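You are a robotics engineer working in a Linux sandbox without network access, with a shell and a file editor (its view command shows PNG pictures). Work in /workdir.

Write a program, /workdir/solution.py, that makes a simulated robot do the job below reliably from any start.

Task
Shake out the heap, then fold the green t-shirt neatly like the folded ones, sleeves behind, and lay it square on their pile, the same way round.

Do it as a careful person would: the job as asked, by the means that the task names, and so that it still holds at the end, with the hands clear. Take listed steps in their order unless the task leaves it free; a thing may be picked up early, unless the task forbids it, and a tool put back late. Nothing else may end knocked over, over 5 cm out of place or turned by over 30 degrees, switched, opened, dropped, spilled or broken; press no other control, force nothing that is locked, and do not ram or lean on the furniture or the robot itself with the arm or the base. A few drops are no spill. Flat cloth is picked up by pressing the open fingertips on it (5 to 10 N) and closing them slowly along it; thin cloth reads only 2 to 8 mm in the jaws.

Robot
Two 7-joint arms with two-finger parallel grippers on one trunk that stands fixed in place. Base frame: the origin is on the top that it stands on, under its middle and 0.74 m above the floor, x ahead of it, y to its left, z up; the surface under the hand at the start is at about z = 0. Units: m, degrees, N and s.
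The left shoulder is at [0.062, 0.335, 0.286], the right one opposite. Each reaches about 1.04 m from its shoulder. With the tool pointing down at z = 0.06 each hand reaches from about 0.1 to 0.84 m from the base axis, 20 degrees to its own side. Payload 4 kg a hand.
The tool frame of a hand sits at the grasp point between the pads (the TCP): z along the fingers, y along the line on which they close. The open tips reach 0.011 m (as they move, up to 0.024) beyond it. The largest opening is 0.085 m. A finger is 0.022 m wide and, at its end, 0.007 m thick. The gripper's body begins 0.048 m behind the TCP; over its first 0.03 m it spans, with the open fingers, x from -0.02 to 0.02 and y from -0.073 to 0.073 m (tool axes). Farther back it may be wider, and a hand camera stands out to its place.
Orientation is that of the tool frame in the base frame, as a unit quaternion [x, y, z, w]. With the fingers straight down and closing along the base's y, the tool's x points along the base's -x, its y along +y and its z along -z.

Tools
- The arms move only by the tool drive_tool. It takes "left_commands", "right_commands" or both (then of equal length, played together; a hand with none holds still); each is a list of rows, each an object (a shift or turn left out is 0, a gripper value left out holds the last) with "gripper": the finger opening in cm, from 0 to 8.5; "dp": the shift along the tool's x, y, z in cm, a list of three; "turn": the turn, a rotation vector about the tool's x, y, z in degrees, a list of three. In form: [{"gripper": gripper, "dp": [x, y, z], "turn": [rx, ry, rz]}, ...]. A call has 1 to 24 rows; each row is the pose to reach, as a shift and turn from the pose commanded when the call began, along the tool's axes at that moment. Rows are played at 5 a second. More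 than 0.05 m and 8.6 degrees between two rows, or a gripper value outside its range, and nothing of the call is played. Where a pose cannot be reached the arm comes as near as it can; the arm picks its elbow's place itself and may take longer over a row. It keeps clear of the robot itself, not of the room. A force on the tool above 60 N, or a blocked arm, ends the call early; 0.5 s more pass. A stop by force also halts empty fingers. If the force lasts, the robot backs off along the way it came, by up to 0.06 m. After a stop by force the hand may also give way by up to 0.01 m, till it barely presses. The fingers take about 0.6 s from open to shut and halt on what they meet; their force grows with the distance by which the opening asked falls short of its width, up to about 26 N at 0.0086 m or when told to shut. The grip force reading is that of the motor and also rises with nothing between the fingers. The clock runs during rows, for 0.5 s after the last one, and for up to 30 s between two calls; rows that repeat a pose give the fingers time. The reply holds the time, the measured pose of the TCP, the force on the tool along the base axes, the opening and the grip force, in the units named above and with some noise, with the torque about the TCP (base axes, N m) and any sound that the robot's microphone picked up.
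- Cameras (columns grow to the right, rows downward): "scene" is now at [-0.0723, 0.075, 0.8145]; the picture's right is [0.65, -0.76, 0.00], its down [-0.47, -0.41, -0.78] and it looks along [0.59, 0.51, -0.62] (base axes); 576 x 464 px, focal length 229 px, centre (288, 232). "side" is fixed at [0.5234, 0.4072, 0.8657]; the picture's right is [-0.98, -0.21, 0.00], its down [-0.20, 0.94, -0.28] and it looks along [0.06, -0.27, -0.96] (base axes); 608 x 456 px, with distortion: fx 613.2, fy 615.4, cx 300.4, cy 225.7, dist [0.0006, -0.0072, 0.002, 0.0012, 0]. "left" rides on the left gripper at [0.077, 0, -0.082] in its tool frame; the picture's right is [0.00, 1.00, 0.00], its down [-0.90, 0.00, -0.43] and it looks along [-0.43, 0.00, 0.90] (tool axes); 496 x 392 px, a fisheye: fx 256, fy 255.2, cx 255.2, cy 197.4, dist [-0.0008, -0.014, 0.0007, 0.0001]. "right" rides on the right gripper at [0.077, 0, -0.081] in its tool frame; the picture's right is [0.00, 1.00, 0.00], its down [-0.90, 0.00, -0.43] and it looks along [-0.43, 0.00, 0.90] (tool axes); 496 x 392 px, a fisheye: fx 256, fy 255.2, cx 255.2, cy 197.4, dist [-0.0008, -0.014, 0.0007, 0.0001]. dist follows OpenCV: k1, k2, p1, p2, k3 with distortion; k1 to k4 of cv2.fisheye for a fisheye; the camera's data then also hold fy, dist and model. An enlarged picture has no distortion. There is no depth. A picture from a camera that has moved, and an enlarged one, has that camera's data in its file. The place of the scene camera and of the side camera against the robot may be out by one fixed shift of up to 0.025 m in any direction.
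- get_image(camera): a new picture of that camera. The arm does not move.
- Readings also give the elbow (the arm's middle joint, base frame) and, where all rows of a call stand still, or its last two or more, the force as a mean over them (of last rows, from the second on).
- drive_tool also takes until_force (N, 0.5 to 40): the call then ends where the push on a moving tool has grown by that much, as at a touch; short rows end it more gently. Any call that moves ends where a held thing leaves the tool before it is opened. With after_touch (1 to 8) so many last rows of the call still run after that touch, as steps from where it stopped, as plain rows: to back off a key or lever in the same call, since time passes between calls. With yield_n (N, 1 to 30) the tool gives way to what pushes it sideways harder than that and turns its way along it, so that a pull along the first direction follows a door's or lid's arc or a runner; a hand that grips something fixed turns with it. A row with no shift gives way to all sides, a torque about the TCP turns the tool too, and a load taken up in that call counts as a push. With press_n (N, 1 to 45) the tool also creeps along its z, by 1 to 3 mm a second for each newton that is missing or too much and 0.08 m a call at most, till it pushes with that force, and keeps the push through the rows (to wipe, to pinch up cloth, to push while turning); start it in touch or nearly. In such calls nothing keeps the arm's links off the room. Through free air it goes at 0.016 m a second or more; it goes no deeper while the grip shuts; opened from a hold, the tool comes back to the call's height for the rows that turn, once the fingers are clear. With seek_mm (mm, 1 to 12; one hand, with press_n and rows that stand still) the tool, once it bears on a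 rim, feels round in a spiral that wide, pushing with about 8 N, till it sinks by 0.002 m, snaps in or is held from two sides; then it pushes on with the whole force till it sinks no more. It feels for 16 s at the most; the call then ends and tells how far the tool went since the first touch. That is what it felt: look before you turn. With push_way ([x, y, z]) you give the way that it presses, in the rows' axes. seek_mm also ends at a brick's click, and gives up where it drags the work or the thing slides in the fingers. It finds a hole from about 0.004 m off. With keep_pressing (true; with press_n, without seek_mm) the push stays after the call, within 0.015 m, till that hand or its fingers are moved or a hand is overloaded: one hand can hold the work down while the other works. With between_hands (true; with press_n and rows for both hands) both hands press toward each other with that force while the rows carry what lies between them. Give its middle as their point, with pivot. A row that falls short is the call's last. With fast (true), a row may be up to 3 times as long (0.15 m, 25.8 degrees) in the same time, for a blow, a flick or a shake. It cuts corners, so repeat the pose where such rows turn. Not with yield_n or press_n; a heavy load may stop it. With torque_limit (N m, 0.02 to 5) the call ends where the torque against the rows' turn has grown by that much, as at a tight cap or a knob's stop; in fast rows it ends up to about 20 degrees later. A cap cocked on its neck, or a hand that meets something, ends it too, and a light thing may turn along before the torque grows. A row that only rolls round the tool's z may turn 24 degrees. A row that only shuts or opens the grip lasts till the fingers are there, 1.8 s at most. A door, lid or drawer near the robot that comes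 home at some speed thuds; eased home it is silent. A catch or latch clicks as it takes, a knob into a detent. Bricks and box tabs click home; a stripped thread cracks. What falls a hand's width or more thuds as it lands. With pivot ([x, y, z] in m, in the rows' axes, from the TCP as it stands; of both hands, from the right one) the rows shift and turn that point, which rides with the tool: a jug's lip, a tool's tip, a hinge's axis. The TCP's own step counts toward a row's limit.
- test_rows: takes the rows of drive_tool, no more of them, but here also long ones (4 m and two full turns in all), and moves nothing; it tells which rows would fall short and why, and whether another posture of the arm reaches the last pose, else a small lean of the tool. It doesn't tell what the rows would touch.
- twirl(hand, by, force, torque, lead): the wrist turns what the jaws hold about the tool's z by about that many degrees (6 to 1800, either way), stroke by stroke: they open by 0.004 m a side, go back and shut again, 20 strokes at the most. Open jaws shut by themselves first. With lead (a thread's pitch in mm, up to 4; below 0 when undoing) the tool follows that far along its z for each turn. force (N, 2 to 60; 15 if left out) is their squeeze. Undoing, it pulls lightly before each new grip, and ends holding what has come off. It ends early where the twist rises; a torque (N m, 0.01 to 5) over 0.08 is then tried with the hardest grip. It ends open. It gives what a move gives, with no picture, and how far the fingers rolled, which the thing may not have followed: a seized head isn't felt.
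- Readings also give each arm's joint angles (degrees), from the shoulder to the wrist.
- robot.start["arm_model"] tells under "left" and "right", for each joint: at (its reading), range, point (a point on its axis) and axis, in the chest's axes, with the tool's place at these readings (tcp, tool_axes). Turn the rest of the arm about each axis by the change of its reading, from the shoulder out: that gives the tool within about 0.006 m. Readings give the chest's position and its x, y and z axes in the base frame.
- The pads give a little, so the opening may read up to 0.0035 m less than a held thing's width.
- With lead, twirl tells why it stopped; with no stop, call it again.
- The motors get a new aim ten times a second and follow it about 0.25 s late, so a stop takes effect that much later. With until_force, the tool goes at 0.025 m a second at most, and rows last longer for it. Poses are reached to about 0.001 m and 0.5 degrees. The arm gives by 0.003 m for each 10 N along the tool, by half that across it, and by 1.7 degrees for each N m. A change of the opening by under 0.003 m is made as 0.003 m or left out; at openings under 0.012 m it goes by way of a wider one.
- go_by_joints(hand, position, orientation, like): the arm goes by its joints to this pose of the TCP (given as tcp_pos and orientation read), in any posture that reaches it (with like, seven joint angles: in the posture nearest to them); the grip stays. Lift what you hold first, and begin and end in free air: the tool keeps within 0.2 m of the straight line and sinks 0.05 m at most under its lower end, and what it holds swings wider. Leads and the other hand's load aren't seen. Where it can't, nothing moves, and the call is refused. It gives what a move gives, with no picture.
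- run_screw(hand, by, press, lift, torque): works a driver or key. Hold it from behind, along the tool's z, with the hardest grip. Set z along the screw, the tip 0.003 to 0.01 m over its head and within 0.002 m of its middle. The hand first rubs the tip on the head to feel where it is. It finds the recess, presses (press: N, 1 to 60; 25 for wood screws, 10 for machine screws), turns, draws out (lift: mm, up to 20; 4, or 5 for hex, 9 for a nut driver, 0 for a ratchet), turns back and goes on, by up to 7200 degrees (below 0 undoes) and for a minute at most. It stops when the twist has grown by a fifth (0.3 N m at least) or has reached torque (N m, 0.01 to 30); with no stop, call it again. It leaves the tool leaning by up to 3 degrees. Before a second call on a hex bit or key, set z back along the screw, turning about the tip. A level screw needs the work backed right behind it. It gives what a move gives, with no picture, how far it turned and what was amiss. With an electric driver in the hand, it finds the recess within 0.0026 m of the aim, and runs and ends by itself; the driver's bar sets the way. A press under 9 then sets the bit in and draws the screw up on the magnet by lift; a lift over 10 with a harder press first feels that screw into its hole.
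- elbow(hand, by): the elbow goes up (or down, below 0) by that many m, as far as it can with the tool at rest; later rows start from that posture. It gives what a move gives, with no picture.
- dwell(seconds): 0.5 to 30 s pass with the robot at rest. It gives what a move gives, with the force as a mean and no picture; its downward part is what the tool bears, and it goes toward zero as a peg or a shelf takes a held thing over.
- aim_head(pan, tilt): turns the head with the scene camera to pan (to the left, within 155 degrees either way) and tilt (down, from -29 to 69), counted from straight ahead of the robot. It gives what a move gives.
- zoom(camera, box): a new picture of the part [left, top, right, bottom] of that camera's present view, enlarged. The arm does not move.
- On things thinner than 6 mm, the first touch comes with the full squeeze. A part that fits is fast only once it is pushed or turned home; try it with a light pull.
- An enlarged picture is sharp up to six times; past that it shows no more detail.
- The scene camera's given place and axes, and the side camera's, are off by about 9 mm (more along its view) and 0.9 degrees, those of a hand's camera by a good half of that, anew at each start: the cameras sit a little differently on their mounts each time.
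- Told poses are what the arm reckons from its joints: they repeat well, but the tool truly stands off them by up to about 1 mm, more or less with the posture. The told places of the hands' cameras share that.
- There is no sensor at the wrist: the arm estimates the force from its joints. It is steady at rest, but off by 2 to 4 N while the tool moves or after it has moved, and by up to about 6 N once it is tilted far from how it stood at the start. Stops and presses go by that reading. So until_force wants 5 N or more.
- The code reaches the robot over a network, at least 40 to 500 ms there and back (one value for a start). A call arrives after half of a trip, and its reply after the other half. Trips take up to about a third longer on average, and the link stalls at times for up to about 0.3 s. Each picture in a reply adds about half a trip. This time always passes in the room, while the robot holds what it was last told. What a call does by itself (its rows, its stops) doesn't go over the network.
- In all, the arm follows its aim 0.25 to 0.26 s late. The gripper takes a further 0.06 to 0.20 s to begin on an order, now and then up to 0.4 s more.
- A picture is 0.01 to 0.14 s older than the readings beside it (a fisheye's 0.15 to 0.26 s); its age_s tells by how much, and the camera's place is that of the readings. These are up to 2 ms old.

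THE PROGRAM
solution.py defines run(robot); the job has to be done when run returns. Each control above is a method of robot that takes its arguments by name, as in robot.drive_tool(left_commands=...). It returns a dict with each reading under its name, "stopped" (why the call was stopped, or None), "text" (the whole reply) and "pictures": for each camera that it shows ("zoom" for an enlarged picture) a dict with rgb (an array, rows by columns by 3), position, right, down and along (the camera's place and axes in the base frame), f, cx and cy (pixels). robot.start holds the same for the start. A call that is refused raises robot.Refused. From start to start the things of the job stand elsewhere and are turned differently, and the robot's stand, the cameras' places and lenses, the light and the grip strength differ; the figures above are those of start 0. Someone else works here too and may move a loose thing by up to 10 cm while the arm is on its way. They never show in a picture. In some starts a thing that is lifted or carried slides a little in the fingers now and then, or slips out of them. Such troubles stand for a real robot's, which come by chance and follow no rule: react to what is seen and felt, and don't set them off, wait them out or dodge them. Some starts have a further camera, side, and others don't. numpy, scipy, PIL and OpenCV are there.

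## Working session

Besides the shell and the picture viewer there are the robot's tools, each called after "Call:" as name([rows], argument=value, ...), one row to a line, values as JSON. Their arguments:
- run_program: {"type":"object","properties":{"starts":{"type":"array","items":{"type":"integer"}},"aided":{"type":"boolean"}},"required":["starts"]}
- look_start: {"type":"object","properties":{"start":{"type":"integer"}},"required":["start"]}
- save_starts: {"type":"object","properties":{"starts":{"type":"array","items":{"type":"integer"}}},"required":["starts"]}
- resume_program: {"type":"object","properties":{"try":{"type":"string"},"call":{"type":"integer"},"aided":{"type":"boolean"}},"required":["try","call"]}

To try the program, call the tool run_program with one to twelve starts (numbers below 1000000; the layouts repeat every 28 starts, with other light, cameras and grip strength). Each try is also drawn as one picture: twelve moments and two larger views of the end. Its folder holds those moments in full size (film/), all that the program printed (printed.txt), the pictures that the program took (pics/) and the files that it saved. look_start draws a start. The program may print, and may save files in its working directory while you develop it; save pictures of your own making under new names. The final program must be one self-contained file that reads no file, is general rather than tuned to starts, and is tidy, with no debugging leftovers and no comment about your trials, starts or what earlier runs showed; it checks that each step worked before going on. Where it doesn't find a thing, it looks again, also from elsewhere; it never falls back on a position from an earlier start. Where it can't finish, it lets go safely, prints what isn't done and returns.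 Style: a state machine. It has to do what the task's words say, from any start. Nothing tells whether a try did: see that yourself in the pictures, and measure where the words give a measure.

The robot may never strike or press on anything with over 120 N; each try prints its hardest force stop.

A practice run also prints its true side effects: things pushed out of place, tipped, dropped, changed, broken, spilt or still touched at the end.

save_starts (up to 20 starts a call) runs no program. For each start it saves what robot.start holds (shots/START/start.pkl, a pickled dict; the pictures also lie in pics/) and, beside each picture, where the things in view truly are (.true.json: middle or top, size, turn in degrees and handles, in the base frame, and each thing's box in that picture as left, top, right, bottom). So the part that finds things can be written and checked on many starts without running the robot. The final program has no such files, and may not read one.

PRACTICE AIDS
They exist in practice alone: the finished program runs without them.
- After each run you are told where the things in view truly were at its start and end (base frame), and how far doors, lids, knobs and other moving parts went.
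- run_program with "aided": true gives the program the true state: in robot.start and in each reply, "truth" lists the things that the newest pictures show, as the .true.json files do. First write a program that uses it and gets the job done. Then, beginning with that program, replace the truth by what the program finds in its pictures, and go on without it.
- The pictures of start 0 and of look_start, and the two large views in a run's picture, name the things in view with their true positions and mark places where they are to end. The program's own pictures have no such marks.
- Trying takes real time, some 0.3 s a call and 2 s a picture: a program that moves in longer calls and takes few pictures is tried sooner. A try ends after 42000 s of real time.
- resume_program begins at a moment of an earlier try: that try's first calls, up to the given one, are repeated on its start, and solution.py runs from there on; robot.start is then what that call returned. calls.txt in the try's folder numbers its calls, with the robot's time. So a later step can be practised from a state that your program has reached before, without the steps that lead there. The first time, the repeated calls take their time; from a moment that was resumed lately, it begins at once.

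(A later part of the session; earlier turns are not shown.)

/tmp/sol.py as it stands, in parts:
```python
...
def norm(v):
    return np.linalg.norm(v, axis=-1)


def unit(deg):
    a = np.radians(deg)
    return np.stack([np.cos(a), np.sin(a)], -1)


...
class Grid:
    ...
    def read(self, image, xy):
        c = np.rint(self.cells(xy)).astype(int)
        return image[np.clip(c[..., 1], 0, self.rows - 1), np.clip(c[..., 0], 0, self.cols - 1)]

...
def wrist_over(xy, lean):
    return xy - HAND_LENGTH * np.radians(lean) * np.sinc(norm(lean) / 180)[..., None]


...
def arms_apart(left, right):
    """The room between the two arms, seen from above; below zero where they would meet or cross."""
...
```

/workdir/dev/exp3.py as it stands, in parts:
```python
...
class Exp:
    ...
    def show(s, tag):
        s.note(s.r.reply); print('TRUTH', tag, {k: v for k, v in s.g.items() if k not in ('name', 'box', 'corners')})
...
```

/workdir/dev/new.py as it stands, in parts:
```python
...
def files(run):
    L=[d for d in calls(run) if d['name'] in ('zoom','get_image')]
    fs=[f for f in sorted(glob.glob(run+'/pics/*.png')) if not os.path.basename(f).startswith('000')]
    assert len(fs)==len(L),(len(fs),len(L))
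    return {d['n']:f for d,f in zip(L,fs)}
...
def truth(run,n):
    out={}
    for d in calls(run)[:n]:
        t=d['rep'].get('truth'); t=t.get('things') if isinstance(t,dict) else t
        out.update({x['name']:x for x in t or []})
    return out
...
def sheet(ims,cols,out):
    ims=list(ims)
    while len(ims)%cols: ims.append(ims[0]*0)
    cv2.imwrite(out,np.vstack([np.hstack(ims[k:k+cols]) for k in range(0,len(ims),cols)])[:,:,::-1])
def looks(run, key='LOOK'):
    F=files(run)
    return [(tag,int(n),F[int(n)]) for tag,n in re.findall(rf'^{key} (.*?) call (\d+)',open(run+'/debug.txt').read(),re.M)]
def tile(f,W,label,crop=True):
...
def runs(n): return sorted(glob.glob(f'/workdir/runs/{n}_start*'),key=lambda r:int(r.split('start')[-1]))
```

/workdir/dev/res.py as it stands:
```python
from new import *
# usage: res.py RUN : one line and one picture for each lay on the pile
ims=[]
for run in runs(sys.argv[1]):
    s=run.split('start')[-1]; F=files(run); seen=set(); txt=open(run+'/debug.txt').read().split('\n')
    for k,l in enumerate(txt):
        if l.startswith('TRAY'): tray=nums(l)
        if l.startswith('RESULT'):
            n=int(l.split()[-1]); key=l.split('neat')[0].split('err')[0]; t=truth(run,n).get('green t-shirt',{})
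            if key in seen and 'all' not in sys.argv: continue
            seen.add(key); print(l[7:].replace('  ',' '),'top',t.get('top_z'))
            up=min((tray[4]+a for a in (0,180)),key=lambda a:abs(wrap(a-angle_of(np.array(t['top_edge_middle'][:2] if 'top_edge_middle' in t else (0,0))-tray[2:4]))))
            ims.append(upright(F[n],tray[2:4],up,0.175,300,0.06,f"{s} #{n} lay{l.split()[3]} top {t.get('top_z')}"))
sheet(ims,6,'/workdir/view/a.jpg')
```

```bash
cd /workdir && cat > dev/pairs.py <<'E'
from new import *
rows=[]
for run in sum([runs(n) for n in sys.argv[1:]],[]):
    T=open(run+'/debug.txt').read().split('\n'); st=None
    for k,l in enumerate(T):
        if l.startswith('STATE'): st=l.split()[1]
        if l.startswith('pinch') and 'left' in l and 'right' in l:
            d=eval(l[6:l.rindex('}')+1].replace('array','np.array'))
            a,b=d['left'],d['right']; gap=norm(a[:2]-b[:2])
            if gap>0.25: continue
            nxt=[x for x in T[k:] if x.startswith(('STATE','FAILED'))][0]
            wl,wr=wrist_over(a[:2],a[4:6]),wrist_over(b[:2],b[4:6])
            u=(b[:2]-a[:2])/gap
            cam=(u@unit(a[3])>0, -u@unit(b[3])>0)
            rows.append((norm(wl-wr),f"{run[-11:]:12s}{st:10s} gap {gap:.3f} wr {norm(wl-wr):.3f} apart {float(arms_apart(wl,wr)):.3f} cam {int(cam[0])}{int(cam[1])} L {a[:2].round(2)} R {b[:2].round(2)} {nxt[:50] if nxt.startswith('FAILED') else 'ok'}"))
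seen=set()
for w,r in sorted(rows):
    key=r[:22]+r[-20:]
    if key not in seen: print(r); seen.add(key)
E
python3 dev/pairs.py 013 012 2>&1 | head -60
```

```text
013_start66 fold_hem   gap 0.149 wr 0.011 apart -0.089 cam 01 L [0.18 0.15] R [0.13 0.01] FAILED fold_hem the right arm fell short
013_start60 stack      gap 0.151 wr 0.047 apart -0.055 cam 10 L [0.26 0.26] R [0.4  0.24] FAILED stack the right arm fell short
013_start56 fold_hem   gap 0.145 wr 0.076 apart -0.024 cam 10 L [0.14 0.05] R [ 0.21 -0.07] FAILED fold_hem the right arm fell short
013_start56 fold_hem   gap 0.145 wr 0.076 apart -0.024 cam 10 L [0.14 0.05] R [ 0.21 -0.07] FAILED fold_hem the left arm fell short
013_start63 fold_hem   gap 0.150 wr 0.081 apart -0.019 cam 01 L [0.21 0.08] R [ 0.13 -0.05] FAILED fold_hem the right arm fell short
013_start70 stack      gap 0.148 wr 0.113 apart 0.009 cam 10 L [0.27 0.26] R [0.42 0.22] FAILED stack something is in the way of the finger
013_start73 stack      gap 0.149 wr 0.115 apart 0.012 cam 10 L [0.27 0.27] R [0.41 0.22] FAILED stack something is in the way of the finger
013_start58 stack      gap 0.151 wr 0.116 apart 0.010 cam 10 L [0.27 0.26] R [0.41 0.23] FAILED stack the right arm fell short
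013_start60 stack      gap 0.151 wr 0.116 apart 0.009 cam 10 L [0.26 0.26] R [0.4  0.23] FAILED stack the left arm fell short
013_start74 fold_hem   gap 0.158 wr 0.124 apart 0.024 cam 01 L [0.22 0.07] R [ 0.12 -0.06] ok
013_start70 draw_pack  gap 0.145 wr 0.145 apart 0.045 cam 10 L [0.25 0.24] R [0.36 0.15] ok
013_start73 fold_hem   gap 0.135 wr 0.170 apart 0.067 cam 10 L [0.16 0.05] R [ 0.26 -0.03] ok
013_start70 fold_hem   gap 0.139 wr 0.173 apart 0.072 cam 10 L [0.14 0.07] R [ 0.25 -0.01] ok
013_start70 fold_hem   gap 0.143 wr 0.177 apart 0.075 cam 10 L [0.14 0.07] R [ 0.26 -0.01] FAILED fold_hem the right hand holds no cloth
013_start73 draw_pack  gap 0.147 wr 0.181 apart 0.080 cam 10 L [0.28 0.22] R [0.4  0.12] ok
013_start62 fold_hem   gap 0.158 wr 0.192 apart 0.092 cam 01 L [0.24 0.08] R [ 0.14 -0.04] ok
013_start74 stack      gap 0.161 wr 0.195 apart 0.095 cam 01 L [ 0.38 -0.07] R [ 0.28 -0.2 ] ok
013_start57 stack      gap 0.171 wr 0.204 apart 0.093 cam 10 L [ 0.68 -0.12] R [ 0.76 -0.27] ok
013_start57 stack      gap 0.173 wr 0.207 apart 0.095 cam 10 L [ 0.67 -0.1 ] R [ 0.76 -0.25] ok
013_start72 stack      gap 0.145 wr 0.211 apart 0.111 cam 10 L [ 0.69 -0.05] R [ 0.72 -0.2 ] ok
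013_start72 stack      gap 0.144 wr 0.213 apart 0.087 cam 01 L [0.29 0.15] R [0.18 0.06] ok
013_start73 draw_pack  gap 0.146 wr 0.215 apart 0.080 cam 00 L [ 0.19 -0.01] R [ 0.32 -0.08] ok
013_start58 fold_hem   gap 0.148 wr 0.217 apart 0.112 cam 10 L [0.16 0.04] R [ 0.28 -0.06] ok
013_start58 fold_hem   gap 0.150 wr 0.219 apart 0.115 cam 10 L [0.17 0.04] R [ 0.28 -0.06] FAILED fold_hem the right hand holds no cloth
013_start58 draw_pack  gap 0.151 wr 0.220 apart 0.117 cam 10 L [0.28 0.18] R [0.4 0.1] ok
013_start60 draw_pack  gap 0.151 wr 0.221 apart 0.111 cam 10 L [0.31 0.17] R [0.44 0.09] ok
013_start60 shake_out  gap 0.219 wr 0.222 apart 0.122 cam 10 L [0.33 0.38] R [0.51 0.26] ok
013_start62 stack      gap 0.153 wr 0.222 apart 0.122 cam 01 L [ 0.38 -0.06] R [ 0.28 -0.17] ok
013_start63 shake_out  gap 0.217 wr 0.231 apart 0.091 cam 01 L [ 0.53 -0.03] R [ 0.67 -0.2 ] ok
013_start57 shake_out  gap 0.223 wr 0.235 apart 0.043 cam 01 L [ 0.36 -0.27] R [ 0.49 -0.45] ok
013_start62 shake_out  gap 0.212 wr 0.235 apart 0.130 cam 10 L [ 0.57 -0.03] R [ 0.61 -0.23] ok
013_start58 shake_out  gap 0.214 wr 0.240 apart 0.140 cam 10 L [0.47 0.4 ] R [0.64 0.28] ok
013_start74 shake_out  gap 0.220 wr 0.244 apart 0.092 cam 10 L [ 0.52 -0.03] R [ 0.67 -0.19] ok
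013_start70 stack      gap 0.140 wr 0.244 apart 0.071 cam 10 L [ 0.17 -0.08] R [ 0.31 -0.12] ok
013_start73 stack      gap 0.146 wr 0.249 apart 0.088 cam 10 L [ 0.12 -0.09] R [ 0.25 -0.17] ok
013_start70 shake_out  gap 0.249 wr 0.250 apart 0.143 cam 00 L [0.47 0.42] R [0.47 0.18] ok
013_start60 stack      gap 0.148 wr 0.251 apart 0.084 cam 10 L [ 0.14 -0.09] R [ 0.27 -0.17] ok
013_start58 stack      gap 0.148 wr 0.251 apart 0.090 cam 10 L [ 0.15 -0.1 ] R [ 0.28 -0.17] ok
013_start78 shake_out  gap 0.211 wr 0.251 apart 0.137 cam 10 L [0.36 0.32] R [0.57 0.31] ok
013_start73 shake_out  gap 0.245 wr 0.256 apart 0.156 cam 10 L [0.42 0.42] R [0.49 0.18] ok
013_start72 shake_out  gap 0.214 wr 0.261 apart 0.088 cam 11 L [ 0.42 -0.34] R [ 0.41 -0.55] ok
013_start60 fold_hem   gap 0.158 wr 0.262 apart 0.134 cam 10 L [ 0.2 -0. ] R [ 0.33 -0.09] ok
013_start72 draw_pack  gap 0.147 wr 0.285 apart 0.130 cam 01 L [0.38 0.07] R [0.26 0.  ] ok
013_start57 stack      gap 0.164 wr 0.302 apart 0.164 cam 10 L [ 0.26 -0.02] R [ 0.39 -0.12] ok
013_start57 shake_out  gap 0.220 wr 0.309 apart 0.161 cam 01 L [ 0.53 -0.36] R [ 0.45 -0.56] FAILED shake_out stopped in row 4 (left hand): the
013_start72 fold_hem   gap 0.149 wr 0.354 apart 0.086 cam 01 L [0.3  0.25] R [0.16 0.18] ok
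013_start57 fold_hem   gap 0.153 wr 0.357 apart 0.090 cam 10 L [ 0.14 -0.17] R [ 0.25 -0.27] ok
013_start62 stack      gap 0.154 wr 0.358 apart 0.258 cam 00 L [0.6  0.25] R [0.64 0.1 ] ok
013_start74 stack      gap 0.162 wr 0.366 apart 0.266 cam 00 L [0.6  0.26] R [0.63 0.1 ] ok
013_start74 stack      gap 0.167 wr 0.372 apart 0.272 cam 00 L [0.6  0.27] R [0.63 0.11] ok
```

```bash
cd /workdir && grep -n -B3 -A60 "STATE fold_side" runs/013_start78/debug.txt | cut -c1-200 | head -120; grep -E "^(TRAY|GLANCE)" runs/013_start78/debug.txt | head
```

```text
148-  #57 get_image real 2 clock None  
149-GLANCE call 57 0.655 [-0.001  0.008] 0.0
150-ready True room -0.001 0.011
151:STATE fold_side 166.5
152-FOLD side 1 half 0.09 {'left': array([0.163, 0.355]), 'right': array([0.127, 0.017])}
153-headings ((75.59663814640018, False, 57.887521776148674), (24.137220703363766, False, 57.887521776148674))
154-pinch {'left': array([ 0.605,  0.156,  0.006, 57.888, -0.   ,  0.   ,  0.045]), 'right': array([ 0.39 , -0.109,  0.006, 57.888, -0.   ,  0.   ,  0.036])} 0.04
155-  #58 go_by_joints real 15 clock 170.1  
156-        l 0 [0.6051, 0.1559, 0.1936] F [-0.7, -1.0, -0.2] w 0.085 0.1 [24, 41, 13, 68, -9, 71, -68]
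157-  #59 go_by_joints real 8 clock 173.1  
158-        r 0 [0.3906, -0.1088, 0.1936] F [0.6, -0.2, 1.6] w 0.085 0.0 [19, 20, -19, 104, 8, 55, 15]
159-  #60 drive_tool real 4 clock 174.7  {'fast': False}
160-        l 3 [0.605, 0.1555, 0.0796] F [-0.6, 1.1, 1.0] w 0.045 0.0 [24, 48, 12, 76, -11, 56, -67]
161-        r 3 [0.3903, -0.1096, 0.08] F [-0.4, 0.7, 2.2] w 0.036 0.2 [22, 32, -15, 113, 14, 35, 11]
162-  #61 get_image real 2 clock None  
163-still 0.0 1.0
164-  #62 get_image real 2 clock None  
165-still 0.0 1.0
166-  #63 drive_tool real 24 clock 177.4  {'until_force': 12}
167-        l 6 [0.6048, 0.1562, 0.0297] F [0.2, -1.3, 1.3] w 0.045 0.1 [23, 52, 11, 78, -12, 50, -66]
168-        r 6 [0.3907, -0.1091, 0.0299] F [0.3, -1.0, 0.7] w 0.036 0.1 [24, 38, -12, 115, 16, 27, 8]
169-  #64 drive_tool real 237 clock 183.6  {'press_n': 7}
170-        l 4 [0.6065, 0.1557, 0.0278] F [-1.2, 1.5, 7.0] w 0.004 39.9 [23, 52, 11, 78, -12, 49, -66]
171-        r 4 [0.3906, -0.1083, 0.0263] F [0.1, 1.3, 6.6] w 0.004 5.5 [24, 38, -12, 115, 16, 26, 8]
172-  #65 drive_tool real 72 clock 185.7  {'fast': False}
173-        l 8 [0.4783, 0.2349, 0.0352] F [-0.3, 1.3, 1.9] w 0.004 39.9 [20, 39, 10, 109, -12, 32, -59]
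174-        r 8 [0.3289, -0.0715, 0.0306] F [0.4, 0.4, 2.3] w 0.003 39.7 [35, 36, -11, 119, 15, 25, 0]
175-  #66 drive_tool real 60 clock 187.9  {'fast': False}
176-        l 6 [0.4611, 0.2457, 0.075] F [-0.5, -0.3, -1.0] w 0.025 0.1 [20, 32, 12, 111, -10, 36, -59]
177-        r 6 [0.3115, -0.0603, 0.0703] F [0.7, 0.4, -0.2] w 0.025 0.0 [36, 30, -13, 119, 13, 31, -1]
178-STATE inspect_strip 187.9
179-  #67 drive_tool real 7 clock 189.6  {'fast': True}
180-        l 3 [0.4613, 0.2459, 0.1835] F [-0.4, -0.5, -0.4] w 0.085 0.1 [23, 21, 15, 104, -6, 54, -63]
181-        r 3 [0.3122, -0.0601, 0.1839] F [-1.3, 0.9, 0.8] w 0.085 0.0 [32, 18, -18, 110, 7, 52, 3]
182-  #68 go_by_joints real 11 clock 193.1  
183-        r 0 [0.4499, -0.5553, 0.3039] F [0.1, 1.1, 1.3] w 0.085 0.1 [-28, 19, 2, 82, 0, 77, 30]
184-  #69 go_by_joints real 11 clock 196.0  
185-        l 0 [0.335, 0.0826, 0.4279] F [0.2, 0.7, -0.8] w 0.085 0.0 [57, 8, 13, 75, 4, 97, -102]
186-  #70 zoom real 2 clock None  
187-LOOK inspect_strip call 70 area 0.112 True
188-STRIP shift [ 0.001 -0.     0.454] neck 0.986 edges [[-0.159 -0.159 -0.159 -0.158 -0.158 -0.159 -0.159 -0.195 -0.215 -0.232 -0.232 -0.171]
189- [ 0.086  0.087  0.089  0.091  0.092  0.093  0.094  0.094  0.095  0.096  0.097  0.097]] widths [0.245 0.246 0.248 0.25  0.251 0.252 0.252 0.289 0.31  0.328 0.329 0.268]
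190:STATE fold_side 196.0
191-FOLD side -1 half 0.091 {'left': array([-0.205,  0.336]), 'right': array([-0.134,  0.016])}
192-headings ((72.73279757944948, False, 58.341287904807814), (17.544398169002264, False, 58.341287904807814))
193-pinch {'left': array([  0.256,   0.35 ,   0.01 ,  58.341,  -9.447, -15.321,   0.045]), 'right': array([ 0.152,  0.038,  0.006, 58.341,  0.   ,  0.   ,  0.036])} 0.018
194-  #71 go_by_joints real 17 clock 201.7  
195-        l 0 [0.2602, 0.3562, 0.1927] F [0.1, 0.0, 0.4] w 0.085 0.0 [-47, 7, -26, 126, -8, 61, -32]
196-  #72 go_by_joints real 15 clock 206.6  
197-        r 0 [0.1521, 0.0376, 0.1934] F [-0.4, 0.3, 0.4] w 0.085 0.0 [63, 18, -16, 108, 6, 54, -24]
198-  #73 drive_tool real 4 clock 207.8  {'fast': False}
199-        l 3 [0.2603, 0.3567, 0.0821] F [-0.4, 1.8, 0.0] w 0.045 0.0 [-43, 25, -24, 136, -1, 34, -38]
200-        r 3 [0.1521, 0.0374, 0.0801] F [0.5, 0.6, 1.0] w 0.036 0.0 [65, 30, -13, 116, 11, 34, -28]
201-  #74 get_image real 3 clock None  
202-still 0.0 1.0
203-  #75 get_image real 2 clock None  
204-still 0.0 1.0
205-  #76 drive_tool real 34 clock 210.5  {'until_force': 12}
206-        l 6 [0.26, 0.3562, 0.0327] F [1.0, 1.8, 0.9] w 0.045 0.0 [-38, 35, -20, 138, 1, 21, -39]
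207-        r 6 [0.153, 0.0379, 0.0308] F [-0.6, 0.0, 1.1] w 0.036 0.0 [68, 36, -10, 119, 14, 25, -30]
208-  #77 drive_tool real 205 clock 216.7  {'press_n': 7}
209-        l 4 [0.2587, 0.3564, 0.0326] F [-1.8, 3.8, 4.4] w 0.006 40.0 [-38, 35, -20, 138, 1, 22, -39]
210-        r 4 [0.1532, 0.0384, 0.0265] F [0.4, 0.2, 7.0] w 0.002 39.5 [68, 37, -9, 119, 14, 24, -31]
211-  #78 drive_tool real 67 clock 219.6  {'fast': False}
212-        l 12 [0.4528, 0.2291, 0.0371] F [0.3, 1.3, 0.3] w 0.002 40.1 [6, 37, -11, 113, 14, 29, -86]
213-        r 12 [0.2245, -0.007, 0.0307] F [0.1, 0.2, 2.1] w 0.002 40.0 [54, 35, -11, 121, 15, 23, -19]
214-  #79 drive_tool real 54 clock 221.6  {'fast': False}
215-        l 6 [0.47, 0.2195, 0.0774] F [0.0, -0.2, -1.3] w 0.024 0.1 [5, 34, -12, 108, 11, 37, -84]
216-        r 6 [0.2417, -0.0176, 0.0709] F [-0.7, -0.1, -0.3] w 0.025 0.2 [48, 30, -14, 120, 13, 30, -14]
217-STATE inspect_strip 221.6
218-  #80 drive_tool real 18 clock 223.2  {'fast': True}
219-        l 3 [0.4695, 0.2191, 0.1837] F [-1.0, 1.5, -0.7] w 0.085 0.0 [2, 24, -16, 101, 8, 55, -81]
220-        r 3 [0.2411, -0.0174, 0.184] F [-0.1, 1.0, -0.8] w 0.085 0.1 [44, 17, -19, 112, 7, 51, -8]
221-  #81 go_by_joints real 16 clock 227.3  
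222-        r 0 [0.4496, -0.5553, 0.3041] F [0.0, 0.3, 1.8] w 0.085 0.2 [-28, 19, 2, 82, -1, 77, 31]
223-  #82 go_by_joints real 17 clock 231.0  
224-        l 0 [0.3181, 0.0951, 0.4283] F [0.0, 1.5, -2.8] w 0.085 0.0 [70, 5, 26, 78, 4, 97, -102]
225-  #83 zoom real 2 clock None  
226-LOOK inspect_strip call 83 area 0.077 True
227-STRIP shift [ 0.015 -0.003 -1.192] neck 0.825 edges [[-0.109 -0.109 -0.11  -0.109 -0.109 -0.109 -0.108 -0.108 -0.108 -0.06  -0.055 -0.055]
228- [ 0.077  0.08   0.082  0.085  0.087  0.088  0.088  0.088  0.088  0.089  0.089  0.089]] widths [0.186 0.19  0.193 0.194 0.196 0.196 0.196 0.196 0.196 0.149 0.145 0.144]
229-STATE inspect 231.0
230-  #84 go_by_joints real 3 clock 232.2  
231-        l 0 [0.3392, 0.0612, 0.4278] F [-0.8, 1.0, 0.5] w 0.085 0.0 [68, 11, 26, 72, 1, 98, -98]
232-  #85 zoom real 1 clock None  
233-LOOK inspect call 85 area 0.077 True
234-SHIRT hem 0.778 width 0.304 neck 0.651 len 0.208 skew 4.997 mark 0.819 at [0.266 0.136] -28.462
235-  #86 get_image real 2 clock None  
236-GLANCE call 86 0.564 [-0.033  0.184] 7.2
237-  #87 go_by_joints real 17 clock 238.2  
238-        l 0 [0.2629, 0.5534, 0.3857] F [-1.7, 0.0, 0.6] w 0.085 0.0 [-19, 4, 27, 88, 2, 95, -140]
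239-  #88 zoom real 1 clock None  
240-TRAY call 88 0.918 [0.331 0.413] 146.4
241-  #89 go_by_joints real 12 clock 241.7  
242-        l 0 [0.3866, 0.3761, 0.4287] F [-0.4, 1.2, -0.2] w 0.085 0.0 [15, 6, 22, 78, 2, 101, -139]
243-  #90 zoom real 2 clock None  
244-TRAY call 90 0.964 [0.332 0.415] 146.4
245-PILE 0.954 [-0.002  0.003  3.256]
246-STATE spread 241.7
247-PLAN final -0.202 [ 0.23 -0.03] 45.0 side -1 span 0.28 rooms [ 0.023 -0.059] 0.019
248-FAILED spread there is no room to spread the shirt
249-STATE inspect 241.7
250-  #91 go_by_joints real 23 clock 246.3  
TRAY call 9 1.0 [0.191 0.528] 140.4
GLANCE call 13 0.718 [0.006 0.007] 0.0
GLANCE call 31 0.645 [0.006 0.006] 0.0
TRAY call 37 1.0 [0.186 0.528] 140.4
GLANCE call 40 0.636 [0.001 0.007] 0.4
GLANCE call 57 0.655 [-0.001  0.008] 0.0
GLANCE call 86 0.564 [-0.033  0.184] 7.2
TRAY call 88 0.918 [0.331 0.413] 146.4
TRAY call 90 0.964 [0.332 0.415] 146.4
GLANCE call 93 0.555 [-0.027  0.002] 1.2
```

```bash
cd /workdir && cat > dev/show.py <<'E'
from new import *
# usage: show.py RUN_DIR call call ...
run='/workdir/runs/'+sys.argv[1]; F=files(run)
sheet([tile(F[int(n)],480,n,crop=False) for n in sys.argv[2:]],min(3,len(sys.argv)-2),'/workdir/view/a.jpg')
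E
python3 dev/show.py 013_start78 70 74 83
```

```text
(no output)
```

View /workdir/view/a.jpg

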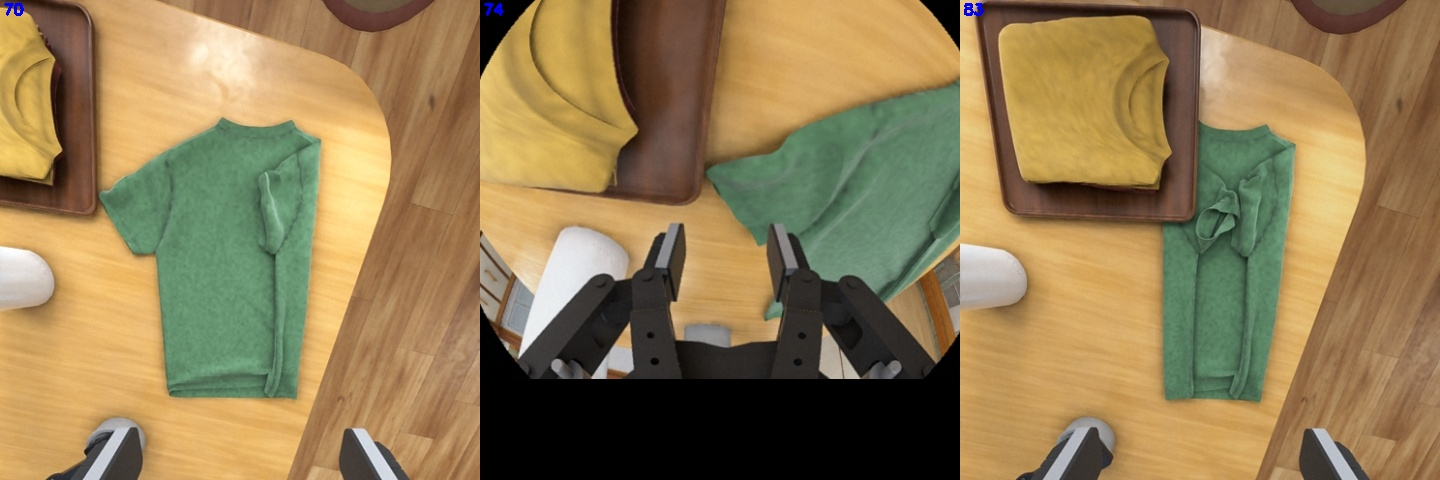

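```bash
cd /workdir && grep -E "^(TRAY|PILE|TABLE|FAILED|STATE survey)" runs/013_start56/debug.txt | head -14 | cut -c1-200; for s in 56 66; do echo == $s; grep -E "^(SHIRT|ready|PLAN|STATE (spread|shake|fetch|fold_side))" runs/013_start$s/debug.txt | cut -c1-200 | head -24; done; for s in 58 70; do echo == $s; grep -A16 "STATE fold_hem" runs/013_start$s/debug.txt | grep -E "pinch|press_n|  l 4|  r 4|FAILED|STATE" | cut -c1-200;  grep -A24 "STATE fold_hem" runs/013_start$s/debug.txt | grep -A2 press_n | cut -c1-200; done
```

```text
STATE survey 0.0
TRAY call 9 1.0 [0.399 0.539] 139.6
PILE 0.612 [-0.004  0.007  5.397]
FAILED survey the green shirt or the pile is not in sight
STATE survey 20.3
TRAY call 18 0.991 [0.399 0.539] 139.6
PILE 0.613 [-0.004  0.007  5.144]
FAILED survey the green shirt or the pile is not in sight
STATE survey 39.4
TRAY call 27 1.0 [0.399 0.539] 139.6
PILE 0.678 [  -0.001    0.001 -177.904]
TABLE [-0.431  0.018  0.344  0.756  0.443  0.753  0.905  0.268  0.902  0.169  0.128 -0.569] green [0.616 0.331]
TRAY call 44 1.0 [0.399 0.539] 139.6
PILE 0.667 [ 0.001 -0.001  2.111]
== 56
SHIRT hem 0.341 width 0.175 neck 0.805 len 0.163 skew 21.501 mark 0.864 at [0.691 0.374] -133.687
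STATE fetch 70.3
SHIRT hem 0.499 width 0.295 neck 0.779 len 0.175 skew 22.55 mark 0.492 at [0.614 0.189] 106.073
STATE shake_out 105.9
PLAN shake 0.075 [0.215 0.09 ] -5.0
SHIRT hem 0.878 width 0.307 neck 0.681 len 0.273 skew 7.767 mark 0.716 at [0.452 0.088] -178.31
SHIRT hem 0.889 width 0.308 neck 0.681 len 0.275 skew 9.82 mark 0.545 at [0.448 0.083] -176.553
STATE spread 212.8
PLAN final 0.072 [ 0.2   -0.015] 30.0 side 1 span 0.284 rooms [0.034 0.037] 0.03
SHIRT hem 0.92 width 0.31 neck 0.897 len 0.423 skew 1.358 mark 2.116 at [ 0.184 -0.03 ] 30.876
STATE spread 262.8
PLAN swap 0.07 [ 0.305 -0.075] 65.0 side -1 span 0.286 rooms [0.021 0.017] -0.016
SHIRT hem 0.961 width 0.311 neck 0.873 len 0.43 skew 0.342 mark 2.409 at [ 0.298 -0.084] 64.501
STATE spread 323.1
PLAN final 0.072 [ 0.2   -0.015] 30.0 side 1 span 0.287 rooms [0.034 0.037] 0.03
SHIRT hem 0.889 width 0.308 neck 0.975 len 0.427 skew 0.418 mark 0.797 at [ 0.174 -0.023] 27.488
ready True room 0.031 0.021
STATE fold_side 386.1
STATE fold_side 423.0
== 66
SHIRT hem 0.347 width 0.182 neck 0.792 len 0.165 skew 19.444 mark 0.912 at [0.583 0.34 ] -110.071
STATE fetch 30.3
SHIRT hem 0.576 width 0.315 neck 0.753 len 0.169 skew 17.853 mark 0.314 at [0.533 0.166] 100.841
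STATE shake_out 55.0
PLAN shake 0.073 [ 0.17  -0.045] 15.0
SHIRT hem 0.931 width 0.318 neck 0.687 len 0.292 skew 15.606 mark 0.801 at [0.399 0.044] -147.224
SHIRT hem 0.933 width 0.318 neck 0.69 len 0.29 skew 15.548 mark 0.97 at [0.4   0.048] -147.402
STATE spread 154.2
PLAN final 0.072 [0.185 0.06 ] -15.0 side 1 span 0.294 rooms [0.027 0.037] 0.022
SHIRT hem 0.975 width 0.323 neck 0.801 len 0.441 skew 0.318 mark 1.82 at [0.158 0.067] -14.478
STATE spread 212.7
PLAN swap 0.071 [ 0.29  -0.135] 60.0 side -1 span 0.299 rooms [0.023 0.009] 0.005
SHIRT hem 0.976 width 0.321 neck 0.852 len 0.438 skew 12.683 mark 1.126 at [ 0.281 -0.156] 72.717
ready False room 0.007 -0.003
STATE spread 272.1
PLAN final 0.072 [0.185 0.06 ] -15.0 side -1 span 0.297 rooms [0.027 0.037] 0.022
SHIRT hem 0.973 width 0.319 neck 0.814 len 0.443 skew 0.534 mark 2.091 at [0.166 0.066] -15.487
STATE spread 330.6
PLAN swap 0.071 [ 0.29  -0.135] 60.0 side -1 span 0.295 rooms [0.023 0.009] 0.005
SHIRT hem 0.984 width 0.317 neck 0.825 len 0.434 skew 13.119 mark 1.641 at [ 0.283 -0.153] 70.677
STATE spread 389.5
PLAN final 0.072 [0.185 0.06 ] -15.0 side 1 span 0.293 rooms [0.027 0.037] 0.022
SHIRT hem 0.948 width 0.316 neck 0.895 len 0.447 skew 0.9 mark 0.709 at [0.151 0.074] -15.946
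ready True room 0.015 0.005
== 58
STATE fold_hem 271.7
pinch {'left': array([  0.167,   0.038,   0.01 , -38.73 ,   2.824,   3.534,   0.038]), 'right': array([  0.281,  -0.06 ,   0.012, -38.73 ,  -6.525,  11.032,   0.038])} 0.026
STATE fold_hem 306.0
pinch {'left': array([  0.164,   0.035,   0.01 , -37.803,   2.448,   3.16 ,   0.043]), 'right': array([  0.279,  -0.058,   0.012, -37.803,  -7.029,  10.512,   0.043])} 0.026
  #98 drive_tool real 85 clock 290.8  {'press_n': 7}
        l 4 [0.1669, 0.0364, 0.0285] F [-0.7, 0.8, 7.0] w 0.002 24.2 [65, 34, -11, 128, 27, 22, -61]
        r 4 [0.2828, -0.0625, 0.0276] F [-0.5, -0.1, 6.7] w 0.0 17.3 [24, 37, -19, 128, -4, 14, -74]
--
  #110 drive_tool real 78 clock 325.2  {'press_n': 7}
        l 4 [0.1638, 0.0333, 0.0284] F [1.0, 0.9, 7.2] w 0.004 24.0 [65, 34, -11, 128, 25, 21, -60]
        r 4 [0.2814, -0.0607, 0.0295] F [-0.2, -0.5, 6.3] w 0.002 23.6 [25, 36, -19, 126, -3, 16, -75]
== 70
STATE fold_hem 324.4
pinch {'left': array([  0.138,   0.071,   0.011, -36.27 ,  -2.167,   7.201,   0.038]), 'right': array([  0.256,  -0.009,   0.012, -36.27 ,  -6.993,  10.742,   0.038])} 0.018
STATE fold_hem 365.0
pinch {'left': array([  0.138,   0.068,   0.01 , -35.967,  -2.517,   6.765,   0.043]), 'right': array([  0.254,  -0.009,   0.012, -35.967,  -7.356,  10.277,   0.043])} 0.018
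  #106 drive_tool real 101 clock 346.5  {'press_n': 7}
        l 4 [0.1393, 0.0689, 0.0282] F [-1.2, 0.7, 6.7] w 0.003 22.2 [60, 34, -16, 131, 23, 24, -60]
        r 4 [0.2584, -0.012, 0.028] F [2.0, -0.5, 6.4] w 0.0 18.3 [34, 37, -18, 124, -5, 15, -79]
--
  #118 drive_tool real 69 clock 386.8  {'press_n': 7}
        l 4 [0.1389, 0.0664, 0.0287] F [1.7, 2.7, 9.3] w 0.002 22.9 [59, 34, -17, 130, 21, 24, -59]
        r 4 [0.257, -0.0118, 0.0299] F [3.0, -0.9, 4.9] w 0.003 22.6 [33, 37, -19, 123, -3, 17, -81]
```

```bash
cd /workdir && cat > /tmp/s.py <<'E'
import sys; sys.path.insert(0,'/workdir/dev')
from new import *
ims=[]
r='/workdir/runs/013_start56'; F=files(r); ims+= [tile(F[9],400,'56 #9',False), tile(F[27],400,'56 #27',False)]
r='/workdir/runs/013_start66'
for tag,n,f in looks(r)[3:9]: ims.append(tile(f,400,f'66 {tag} {n}'))
for s,ns in ((58,(92,96,103)),(70,(100,104,111))):
    r=f'/workdir/runs/013_start{s}'; L=looks(r); 
    for tag,n,f in L:
        if tag=='inspect_strip' and n>ns[0]-8 and n<ns[2]+3: ims.append(tile(f,400,f'{s} {tag} {n}'))
sheet(ims,4,'/workdir/view/a.jpg')
E
python3 /tmp/s.py
```

```text
(no output)
```

View /workdir/view/a.jpg

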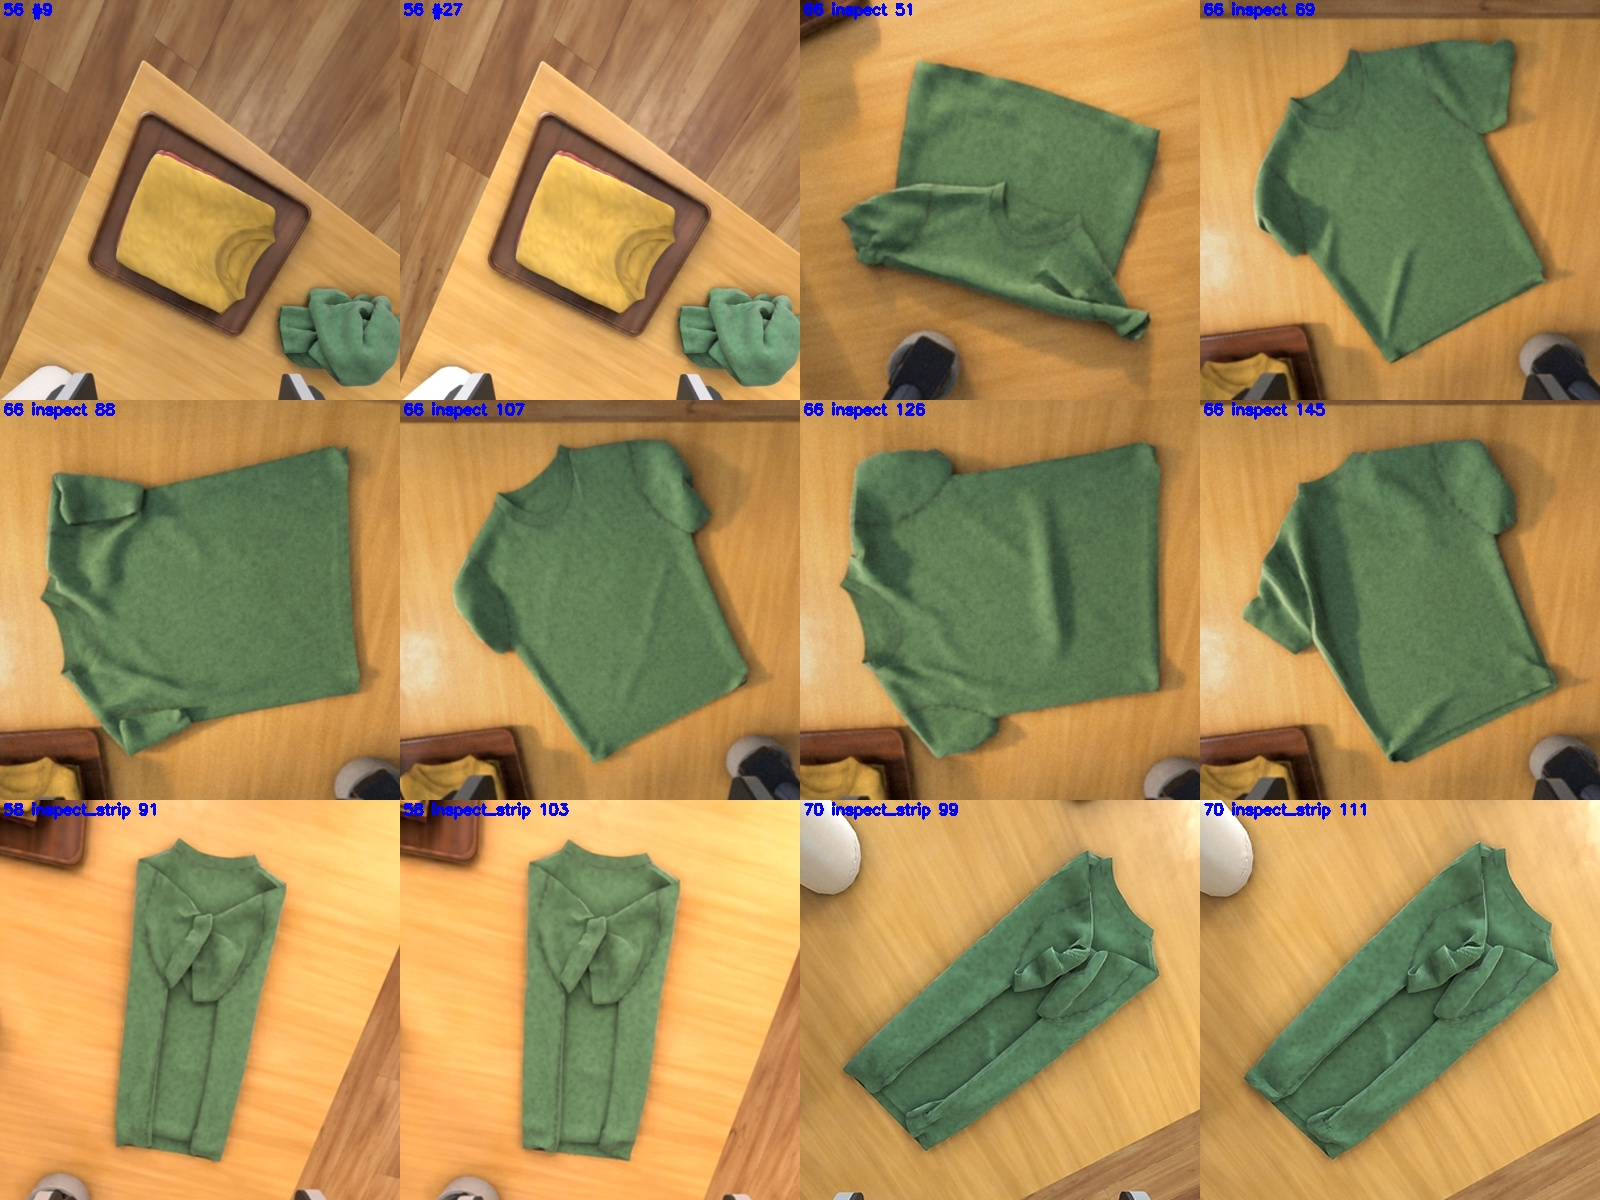

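```bash
cd /workdir && cat > /tmp/s.py <<'E'
import sys; sys.path.insert(0,'/workdir/dev')
from new import *
r='/workdir/runs/013_start60'
n=int([l for l in open(r+'/debug.txt') if l.startswith('RESULT')][0].split()[-1])
for k,v in truth(r,n).items(): print(k,{a:b for a,b in v.items() if a not in('name','box')})
E
python3 /tmp/s.py | cut -c1-900; python3 dev/res.py 013 | cut -c1-220; grep -h "^PACK" runs/013_start{58,60,70,73,62,74,57,72}/debug.txt | head -50 | cut -c1-120
```

```text
green t-shirt {'centre': [0.348, 0.275, 0.061], 'corners': [[0.245, 0.168, 0.054], [0.427, 0.156, 0.059], [0.434, 0.369, 0.069], [0.253, 0.365, 0.074]], 'top_z': 0.085, 'own_corners': [[0.421, 0.191, 0.049], [0.273, 0.214, 0.059], [0.371, 0.239, 0.059], [0.409, 0.216, 0.062]], 'lies_open': 0.31, 'neck': [0.342, 0.147, 0.048]}
folded yellow t-shirt {'centre': [0.345, 0.266, 0.037], 'size': [0.189, 0.229, 0.021], 'yaw': 178.0, 'tilt': 0, 'foot_top_z': [0.027, 0.048]}
folded red t-shirt {'centre': [0.348, 0.272, 0.016], 'size': [0.189, 0.229, 0.021], 'yaw': 175.0, 'tilt': 0, 'foot_top_z': [0.004, 0.028]}
laundry tray {'centre': [0.348, 0.269, 0.007], 'size': [0.25, 0.3, 0.014], 'yaw': 176.0, 'tilt': 0, 'foot_top_z': [0.0, 0.014]}
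brown carton left top flap {'centre': [0.581, 0.168, -0.22], 'handles': [[0.602, 0.147, -0.22]], 'moves': 'turns', 'axis': [0.71, 0.71, -0.03], 'pivot': [0.554, 0.195, -0.22], 'now': 0.0, 'shut_open': [90.0, 0.0]}
brown carton front top flap {'centre': [0.559, 0.141, -0.226], 'handles': [[0.58, 0.12, -0.226]], 'moves': 'turns', 'axis': [-0.71, -0.71, 0.0], 'pivot': [0.532, 0.168, -0.226], 'now': 0.0, 'shut_open': [90.0, 0.0]}
brown carton back top flap {'centre': [0.453, 0.035, -0.217], 'handles': [[0.474, 0.014, -0.217]], 'moves': 'turns', 'axis': [0.71, 0.71, 0.0], 'pivot': [0.426, 0.062, -0.217], 'now': 0.0, 'shut_open': [90.0, 0.0]}
grading rack {'centre': [-0.028, -0.396, -0.208], 'size': [0.274, 0.084, 0.04], 'yaw': -135.0, 'tilt': 0, 'foot_top_z': [-0.228, -0.188]}
57 lay 1 [0.027, 0.06, 0.016, 0.0, 0.008] err [0.001 0.006 1.843] size 0.212 0.251 stray 0.005 fill 0.915 neat False call 200 top 0.088
57 lay 2 [0.036, 0.06, 0.008, 0.0, 0.0] err [-0.003 0.01 -4.209] size 0.217 0.242 stray 0.009 fill 0.918 neat False call 234 top 0.09
57 lay 3 [0.036, 0.03, 0.008, 0.0, 0.0] err [ 0.005 0.007 -4.699] size 0.22 0.236 stray 0.011 fill 0.93 neat False call 257 top 0.082
58 lay 1 [0.036, 0.03, 0.016, 0.025, 0.008] err [-0.001 0.006 -0.278] size 0.202 0.237 stray 0.004 fill 0.944 neat True call 166 top 0.082
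58 lay 2 [0.027, 0.06, 0.008, 0.025, 0.008] err [-0.002 0.005 -0.542] size 0.201 0.235 stray 0.004 fill 0.948 neat True call 182 top 0.082
60 lay 1 [0.027, 0.03, 0.008, 0.0, 0.008] err [-0.001 0.012 0.896] size 0.202 0.238 stray 0.006 fill 0.943 neat False call 148 top 0.085
60 lay 2 [0.027, 0.06, 0.016, 0.025, 0.008] err [-0.001 0.011 0.93 ] size 0.203 0.241 stray 0.007 fill 0.93 neat False call 162 top 0.085
60 lay 3 [0.036, 0.06, 0.008, 0.025, 0.008] err [-0.002 0.01  1.109] size 0.203 0.239 stray 0.006 fill 0.935 neat True call 169 top 0.085
62 lay 1 [0.027, 0.06, 0.016, 0.025, 0.008] err [ 0.009 0.007 -3.834] size 0.204 0.249 stray 0.006 fill 0.945 neat False call 129 top 0.083
62 lay 2 [0.036, 0.03, 0.008, 0.0, 0.008] err [ 0.001 0.011 -0.206] size 0.214 0.235 stray 0.005 fill 0.948 neat False call 159 top 0.08
62 lay 3 [0.036, 0.06, 0.008, 0.025, 0.008] err [-0.003 0.001 -1.539] size 0.219 0.235 stray 0.011 fill 0.939 neat False call 180 top 0.077
70 lay 1 [0.036, 0.03, 0.008, 0.025, 0.0] err [-0.002 0.009 -0.792] size 0.192 0.243 stray 0.003 fill 0.939 neat True call 174 top 0.084
70 lay 2 [0.027, 0.03, 0.016, 0.025, 0.008] err [-0.002 0.008 -0.823] size 0.192 0.24 stray 0.003 fill 0.942 neat True call 194 top 0.084
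72 lay 1 [0.036, 0.06, 0.016, 0.0, 0.0] err [-0.006 0.005 3.094] size 0.193 0.236 stray 0.004 fill 0.958 neat True call 151 top 0.084
72 lay 2 [0.027, 0.03, 0.008, 0.0, 0.008] err [ 0.004 0.01 -1.596] size 0.206 0.241 stray 0.009 fill 0.94 neat False call 172 top 0.08
72 lay 3 [0.036, 0.03, 0.008, 0.025, 0.008] err [ 0.008 0.005 -4.276] size 0.217 0.245 stray 0.009 fill 0.923 neat False call 193 top 0.077
73 lay 1 [0.036, 0.03, 0.016, 0.0, 0.0] err [0.002 0.011 0.519] size 0.2 0.238 stray 0.006 fill 0.941 neat True call 179 top 0.089
73 lay 2 [0.027, 0.06, 0.016, 0.025, 0.0] err [0.  0.012 0.43 ] size 0.201 0.239 stray 0.006 fill 0.939 neat True call 199 top 0.088
74 lay 1 [0.027, 0.06, 0.008, 0.025, 0.008] err [-0.001 0.01 -1.61 ] size 0.217 0.242 stray 0.007 fill 0.933 neat False call 129 top 0.078
74 lay 2 [0.036, 0.06, 0.016, 0.0, 0.008] err [-0.   0.011 0.843] size 0.238 0.235 stray 0.012 fill 0.907 neat False call 159 top 0.077
74 lay 3 [0.036, 0.06, 0.008, 0.0, 0.008] err [0.003 0.007 1.362] size 0.242 0.229 stray 0.014 fill 0.916 neat False call 180 top 0.08
PACK [0.329 0.127] 52.194 size 0.195 0.232 stray 0.003 filled 0.945
PACK [ 0.207 -0.152] 59.12 size 0.194 0.236 stray 0.002 filled 0.948
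PACK [ 0.207 -0.152] 59.165 size 0.193 0.234 stray 0.003 filled 0.954
PACK [0.395 0.358] 252.225 size 0.202 0.237 stray 0.004 filled 0.944
PACK [0.347 0.256] 253.672 size 0.201 0.236 stray 0.004 filled 0.949
PACK [0.346 0.255] 253.561 size 0.201 0.235 stray 0.004 filled 0.948
PACK [0.209 0.649] 322.146 size 0.201 0.237 stray 0.004 filled 0.949
PACK [0.367 0.119] 56.89 size 0.19 0.228 stray 0.002 filled 0.939
PACK [ 0.2   -0.137] 55.696 size 0.191 0.23 stray 0.003 filled 0.941
PACK [ 0.2   -0.137] 55.787 size 0.191 0.23 stray 0.003 filled 0.945
PACK [0.346 0.375] 269.937 size 0.202 0.238 stray 0.006 filled 0.943
PACK [0.333 0.257] 260.506 size 0.203 0.24 stray 0.007 filled 0.935
PACK [0.333 0.257] 260.77 size 0.203 0.241 stray 0.007 filled 0.93
PACK [0.333 0.256] 260.55 size 0.203 0.239 stray 0.006 filled 0.935
PACK [0.114 0.621] 309.608 size 0.204 0.241 stray 0.006 filled 0.925
PACK [0.292 0.181] 49.737 size 0.185 0.236 stray 0.004 filled 0.956
PACK [ 0.235 -0.118] 71.731 size 0.185 0.239 stray 0.007 filled 0.958
PACK [ 0.235 -0.118] 71.753 size 0.185 0.238 stray 0.007 filled 0.962
PACK [0.39  0.393] 255.81 size 0.192 0.243 stray 0.003 filled 0.939
PACK [0.349 0.257] 255.257 size 0.191 0.24 stray 0.004 filled 0.945
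PACK [0.349 0.258] 255.379 size 0.192 0.24 stray 0.003 filled 0.942
PACK [0.249 0.724] 315.838 size 0.192 0.243 stray 0.004 filled 0.939
PACK [0.329 0.154] 54.355 size 0.188 0.233 stray 0.003 filled 0.934
PACK [ 0.247 -0.058] 66.194 size 0.188 0.237 stray 0.002 filled 0.946
PACK [ 0.177 -0.139] 57.969 size 0.188 0.236 stray 0.002 filled 0.948
PACK [ 0.178 -0.139] 57.993 size 0.189 0.235 stray 0.002 filled 0.949
PACK [0.394 0.356] 251.889 size 0.2 0.238 stray 0.006 filled 0.941
PACK [0.345 0.254] 252.429 size 0.199 0.239 stray 0.005 filled 0.943
PACK [0.347 0.252] 252.2 size 0.201 0.239 stray 0.006 filled 0.939
PACK [0.157 0.662] 321.446 size 0.199 0.239 stray 0.005 filled 0.945
PACK [ 0.32  -0.109] -42.863 size 0.193 0.238 stray 0.002 filled 0.946
PACK [ 0.321 -0.11 ] -43.211 size 0.193 0.238 stray 0.002 filled 0.951
PACK [0.634 0.197] 198.325 size 0.204 0.249 stray 0.006 filled 0.945
PACK [0.636 0.179] 188.827 size 0.203 0.246 stray 0.006 filled 0.953
PACK [0.627 0.176] 192.752 size 0.214 0.235 stray 0.005 filled 0.948
PACK [0.639 0.172] 191.42 size 0.219 0.235 stray 0.011 filled 0.939
PACK [0.584 0.296] 269.647 size 0.22 0.234 stray 0.009 filled 0.935
PACK [ 0.32  -0.124] -39.329 size 0.199 0.228 stray 0.003 filled 0.934
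PACK [ 0.321 -0.125] -39.182 size 0.198 0.227 stray 0.003 filled 0.939
PACK [0.632 0.2  ] 196.229 size 0.217 0.242 stray 0.007 filled 0.933
PACK [0.632 0.183] 187.036 size 0.216 0.242 stray 0.008 filled 0.938
PACK [0.628 0.188] 189.482 size 0.238 0.235 stray 0.012 filled 0.907
PACK [0.629 0.192] 190.401 size 0.242 0.229 stray 0.014 filled 0.916
PACK [0.531 0.279] 278.426 size 0.241 0.231 stray 0.014 filled 0.92
PACK [ 0.316 -0.077] 49.185 size 0.206 0.237 stray 0.003 filled 0.941
PACK [ 0.317 -0.078] 49.102 size 0.206 0.237 stray 0.002 filled 0.939
PACK [ 0.736 -0.171] 212.691 size 0.212 0.251 stray 0.005 filled 0.915
PACK [ 0.737 -0.189] 206.638 size 0.217 0.242 stray 0.009 filled 0.918
PACK [ 0.733 -0.181] 206.548 size 0.22 0.236 stray 0.011 filled 0.93
PACK [ 0.749 -0.231] 217.719 size 0.219 0.235 stray 0.012 filled 0.934
```

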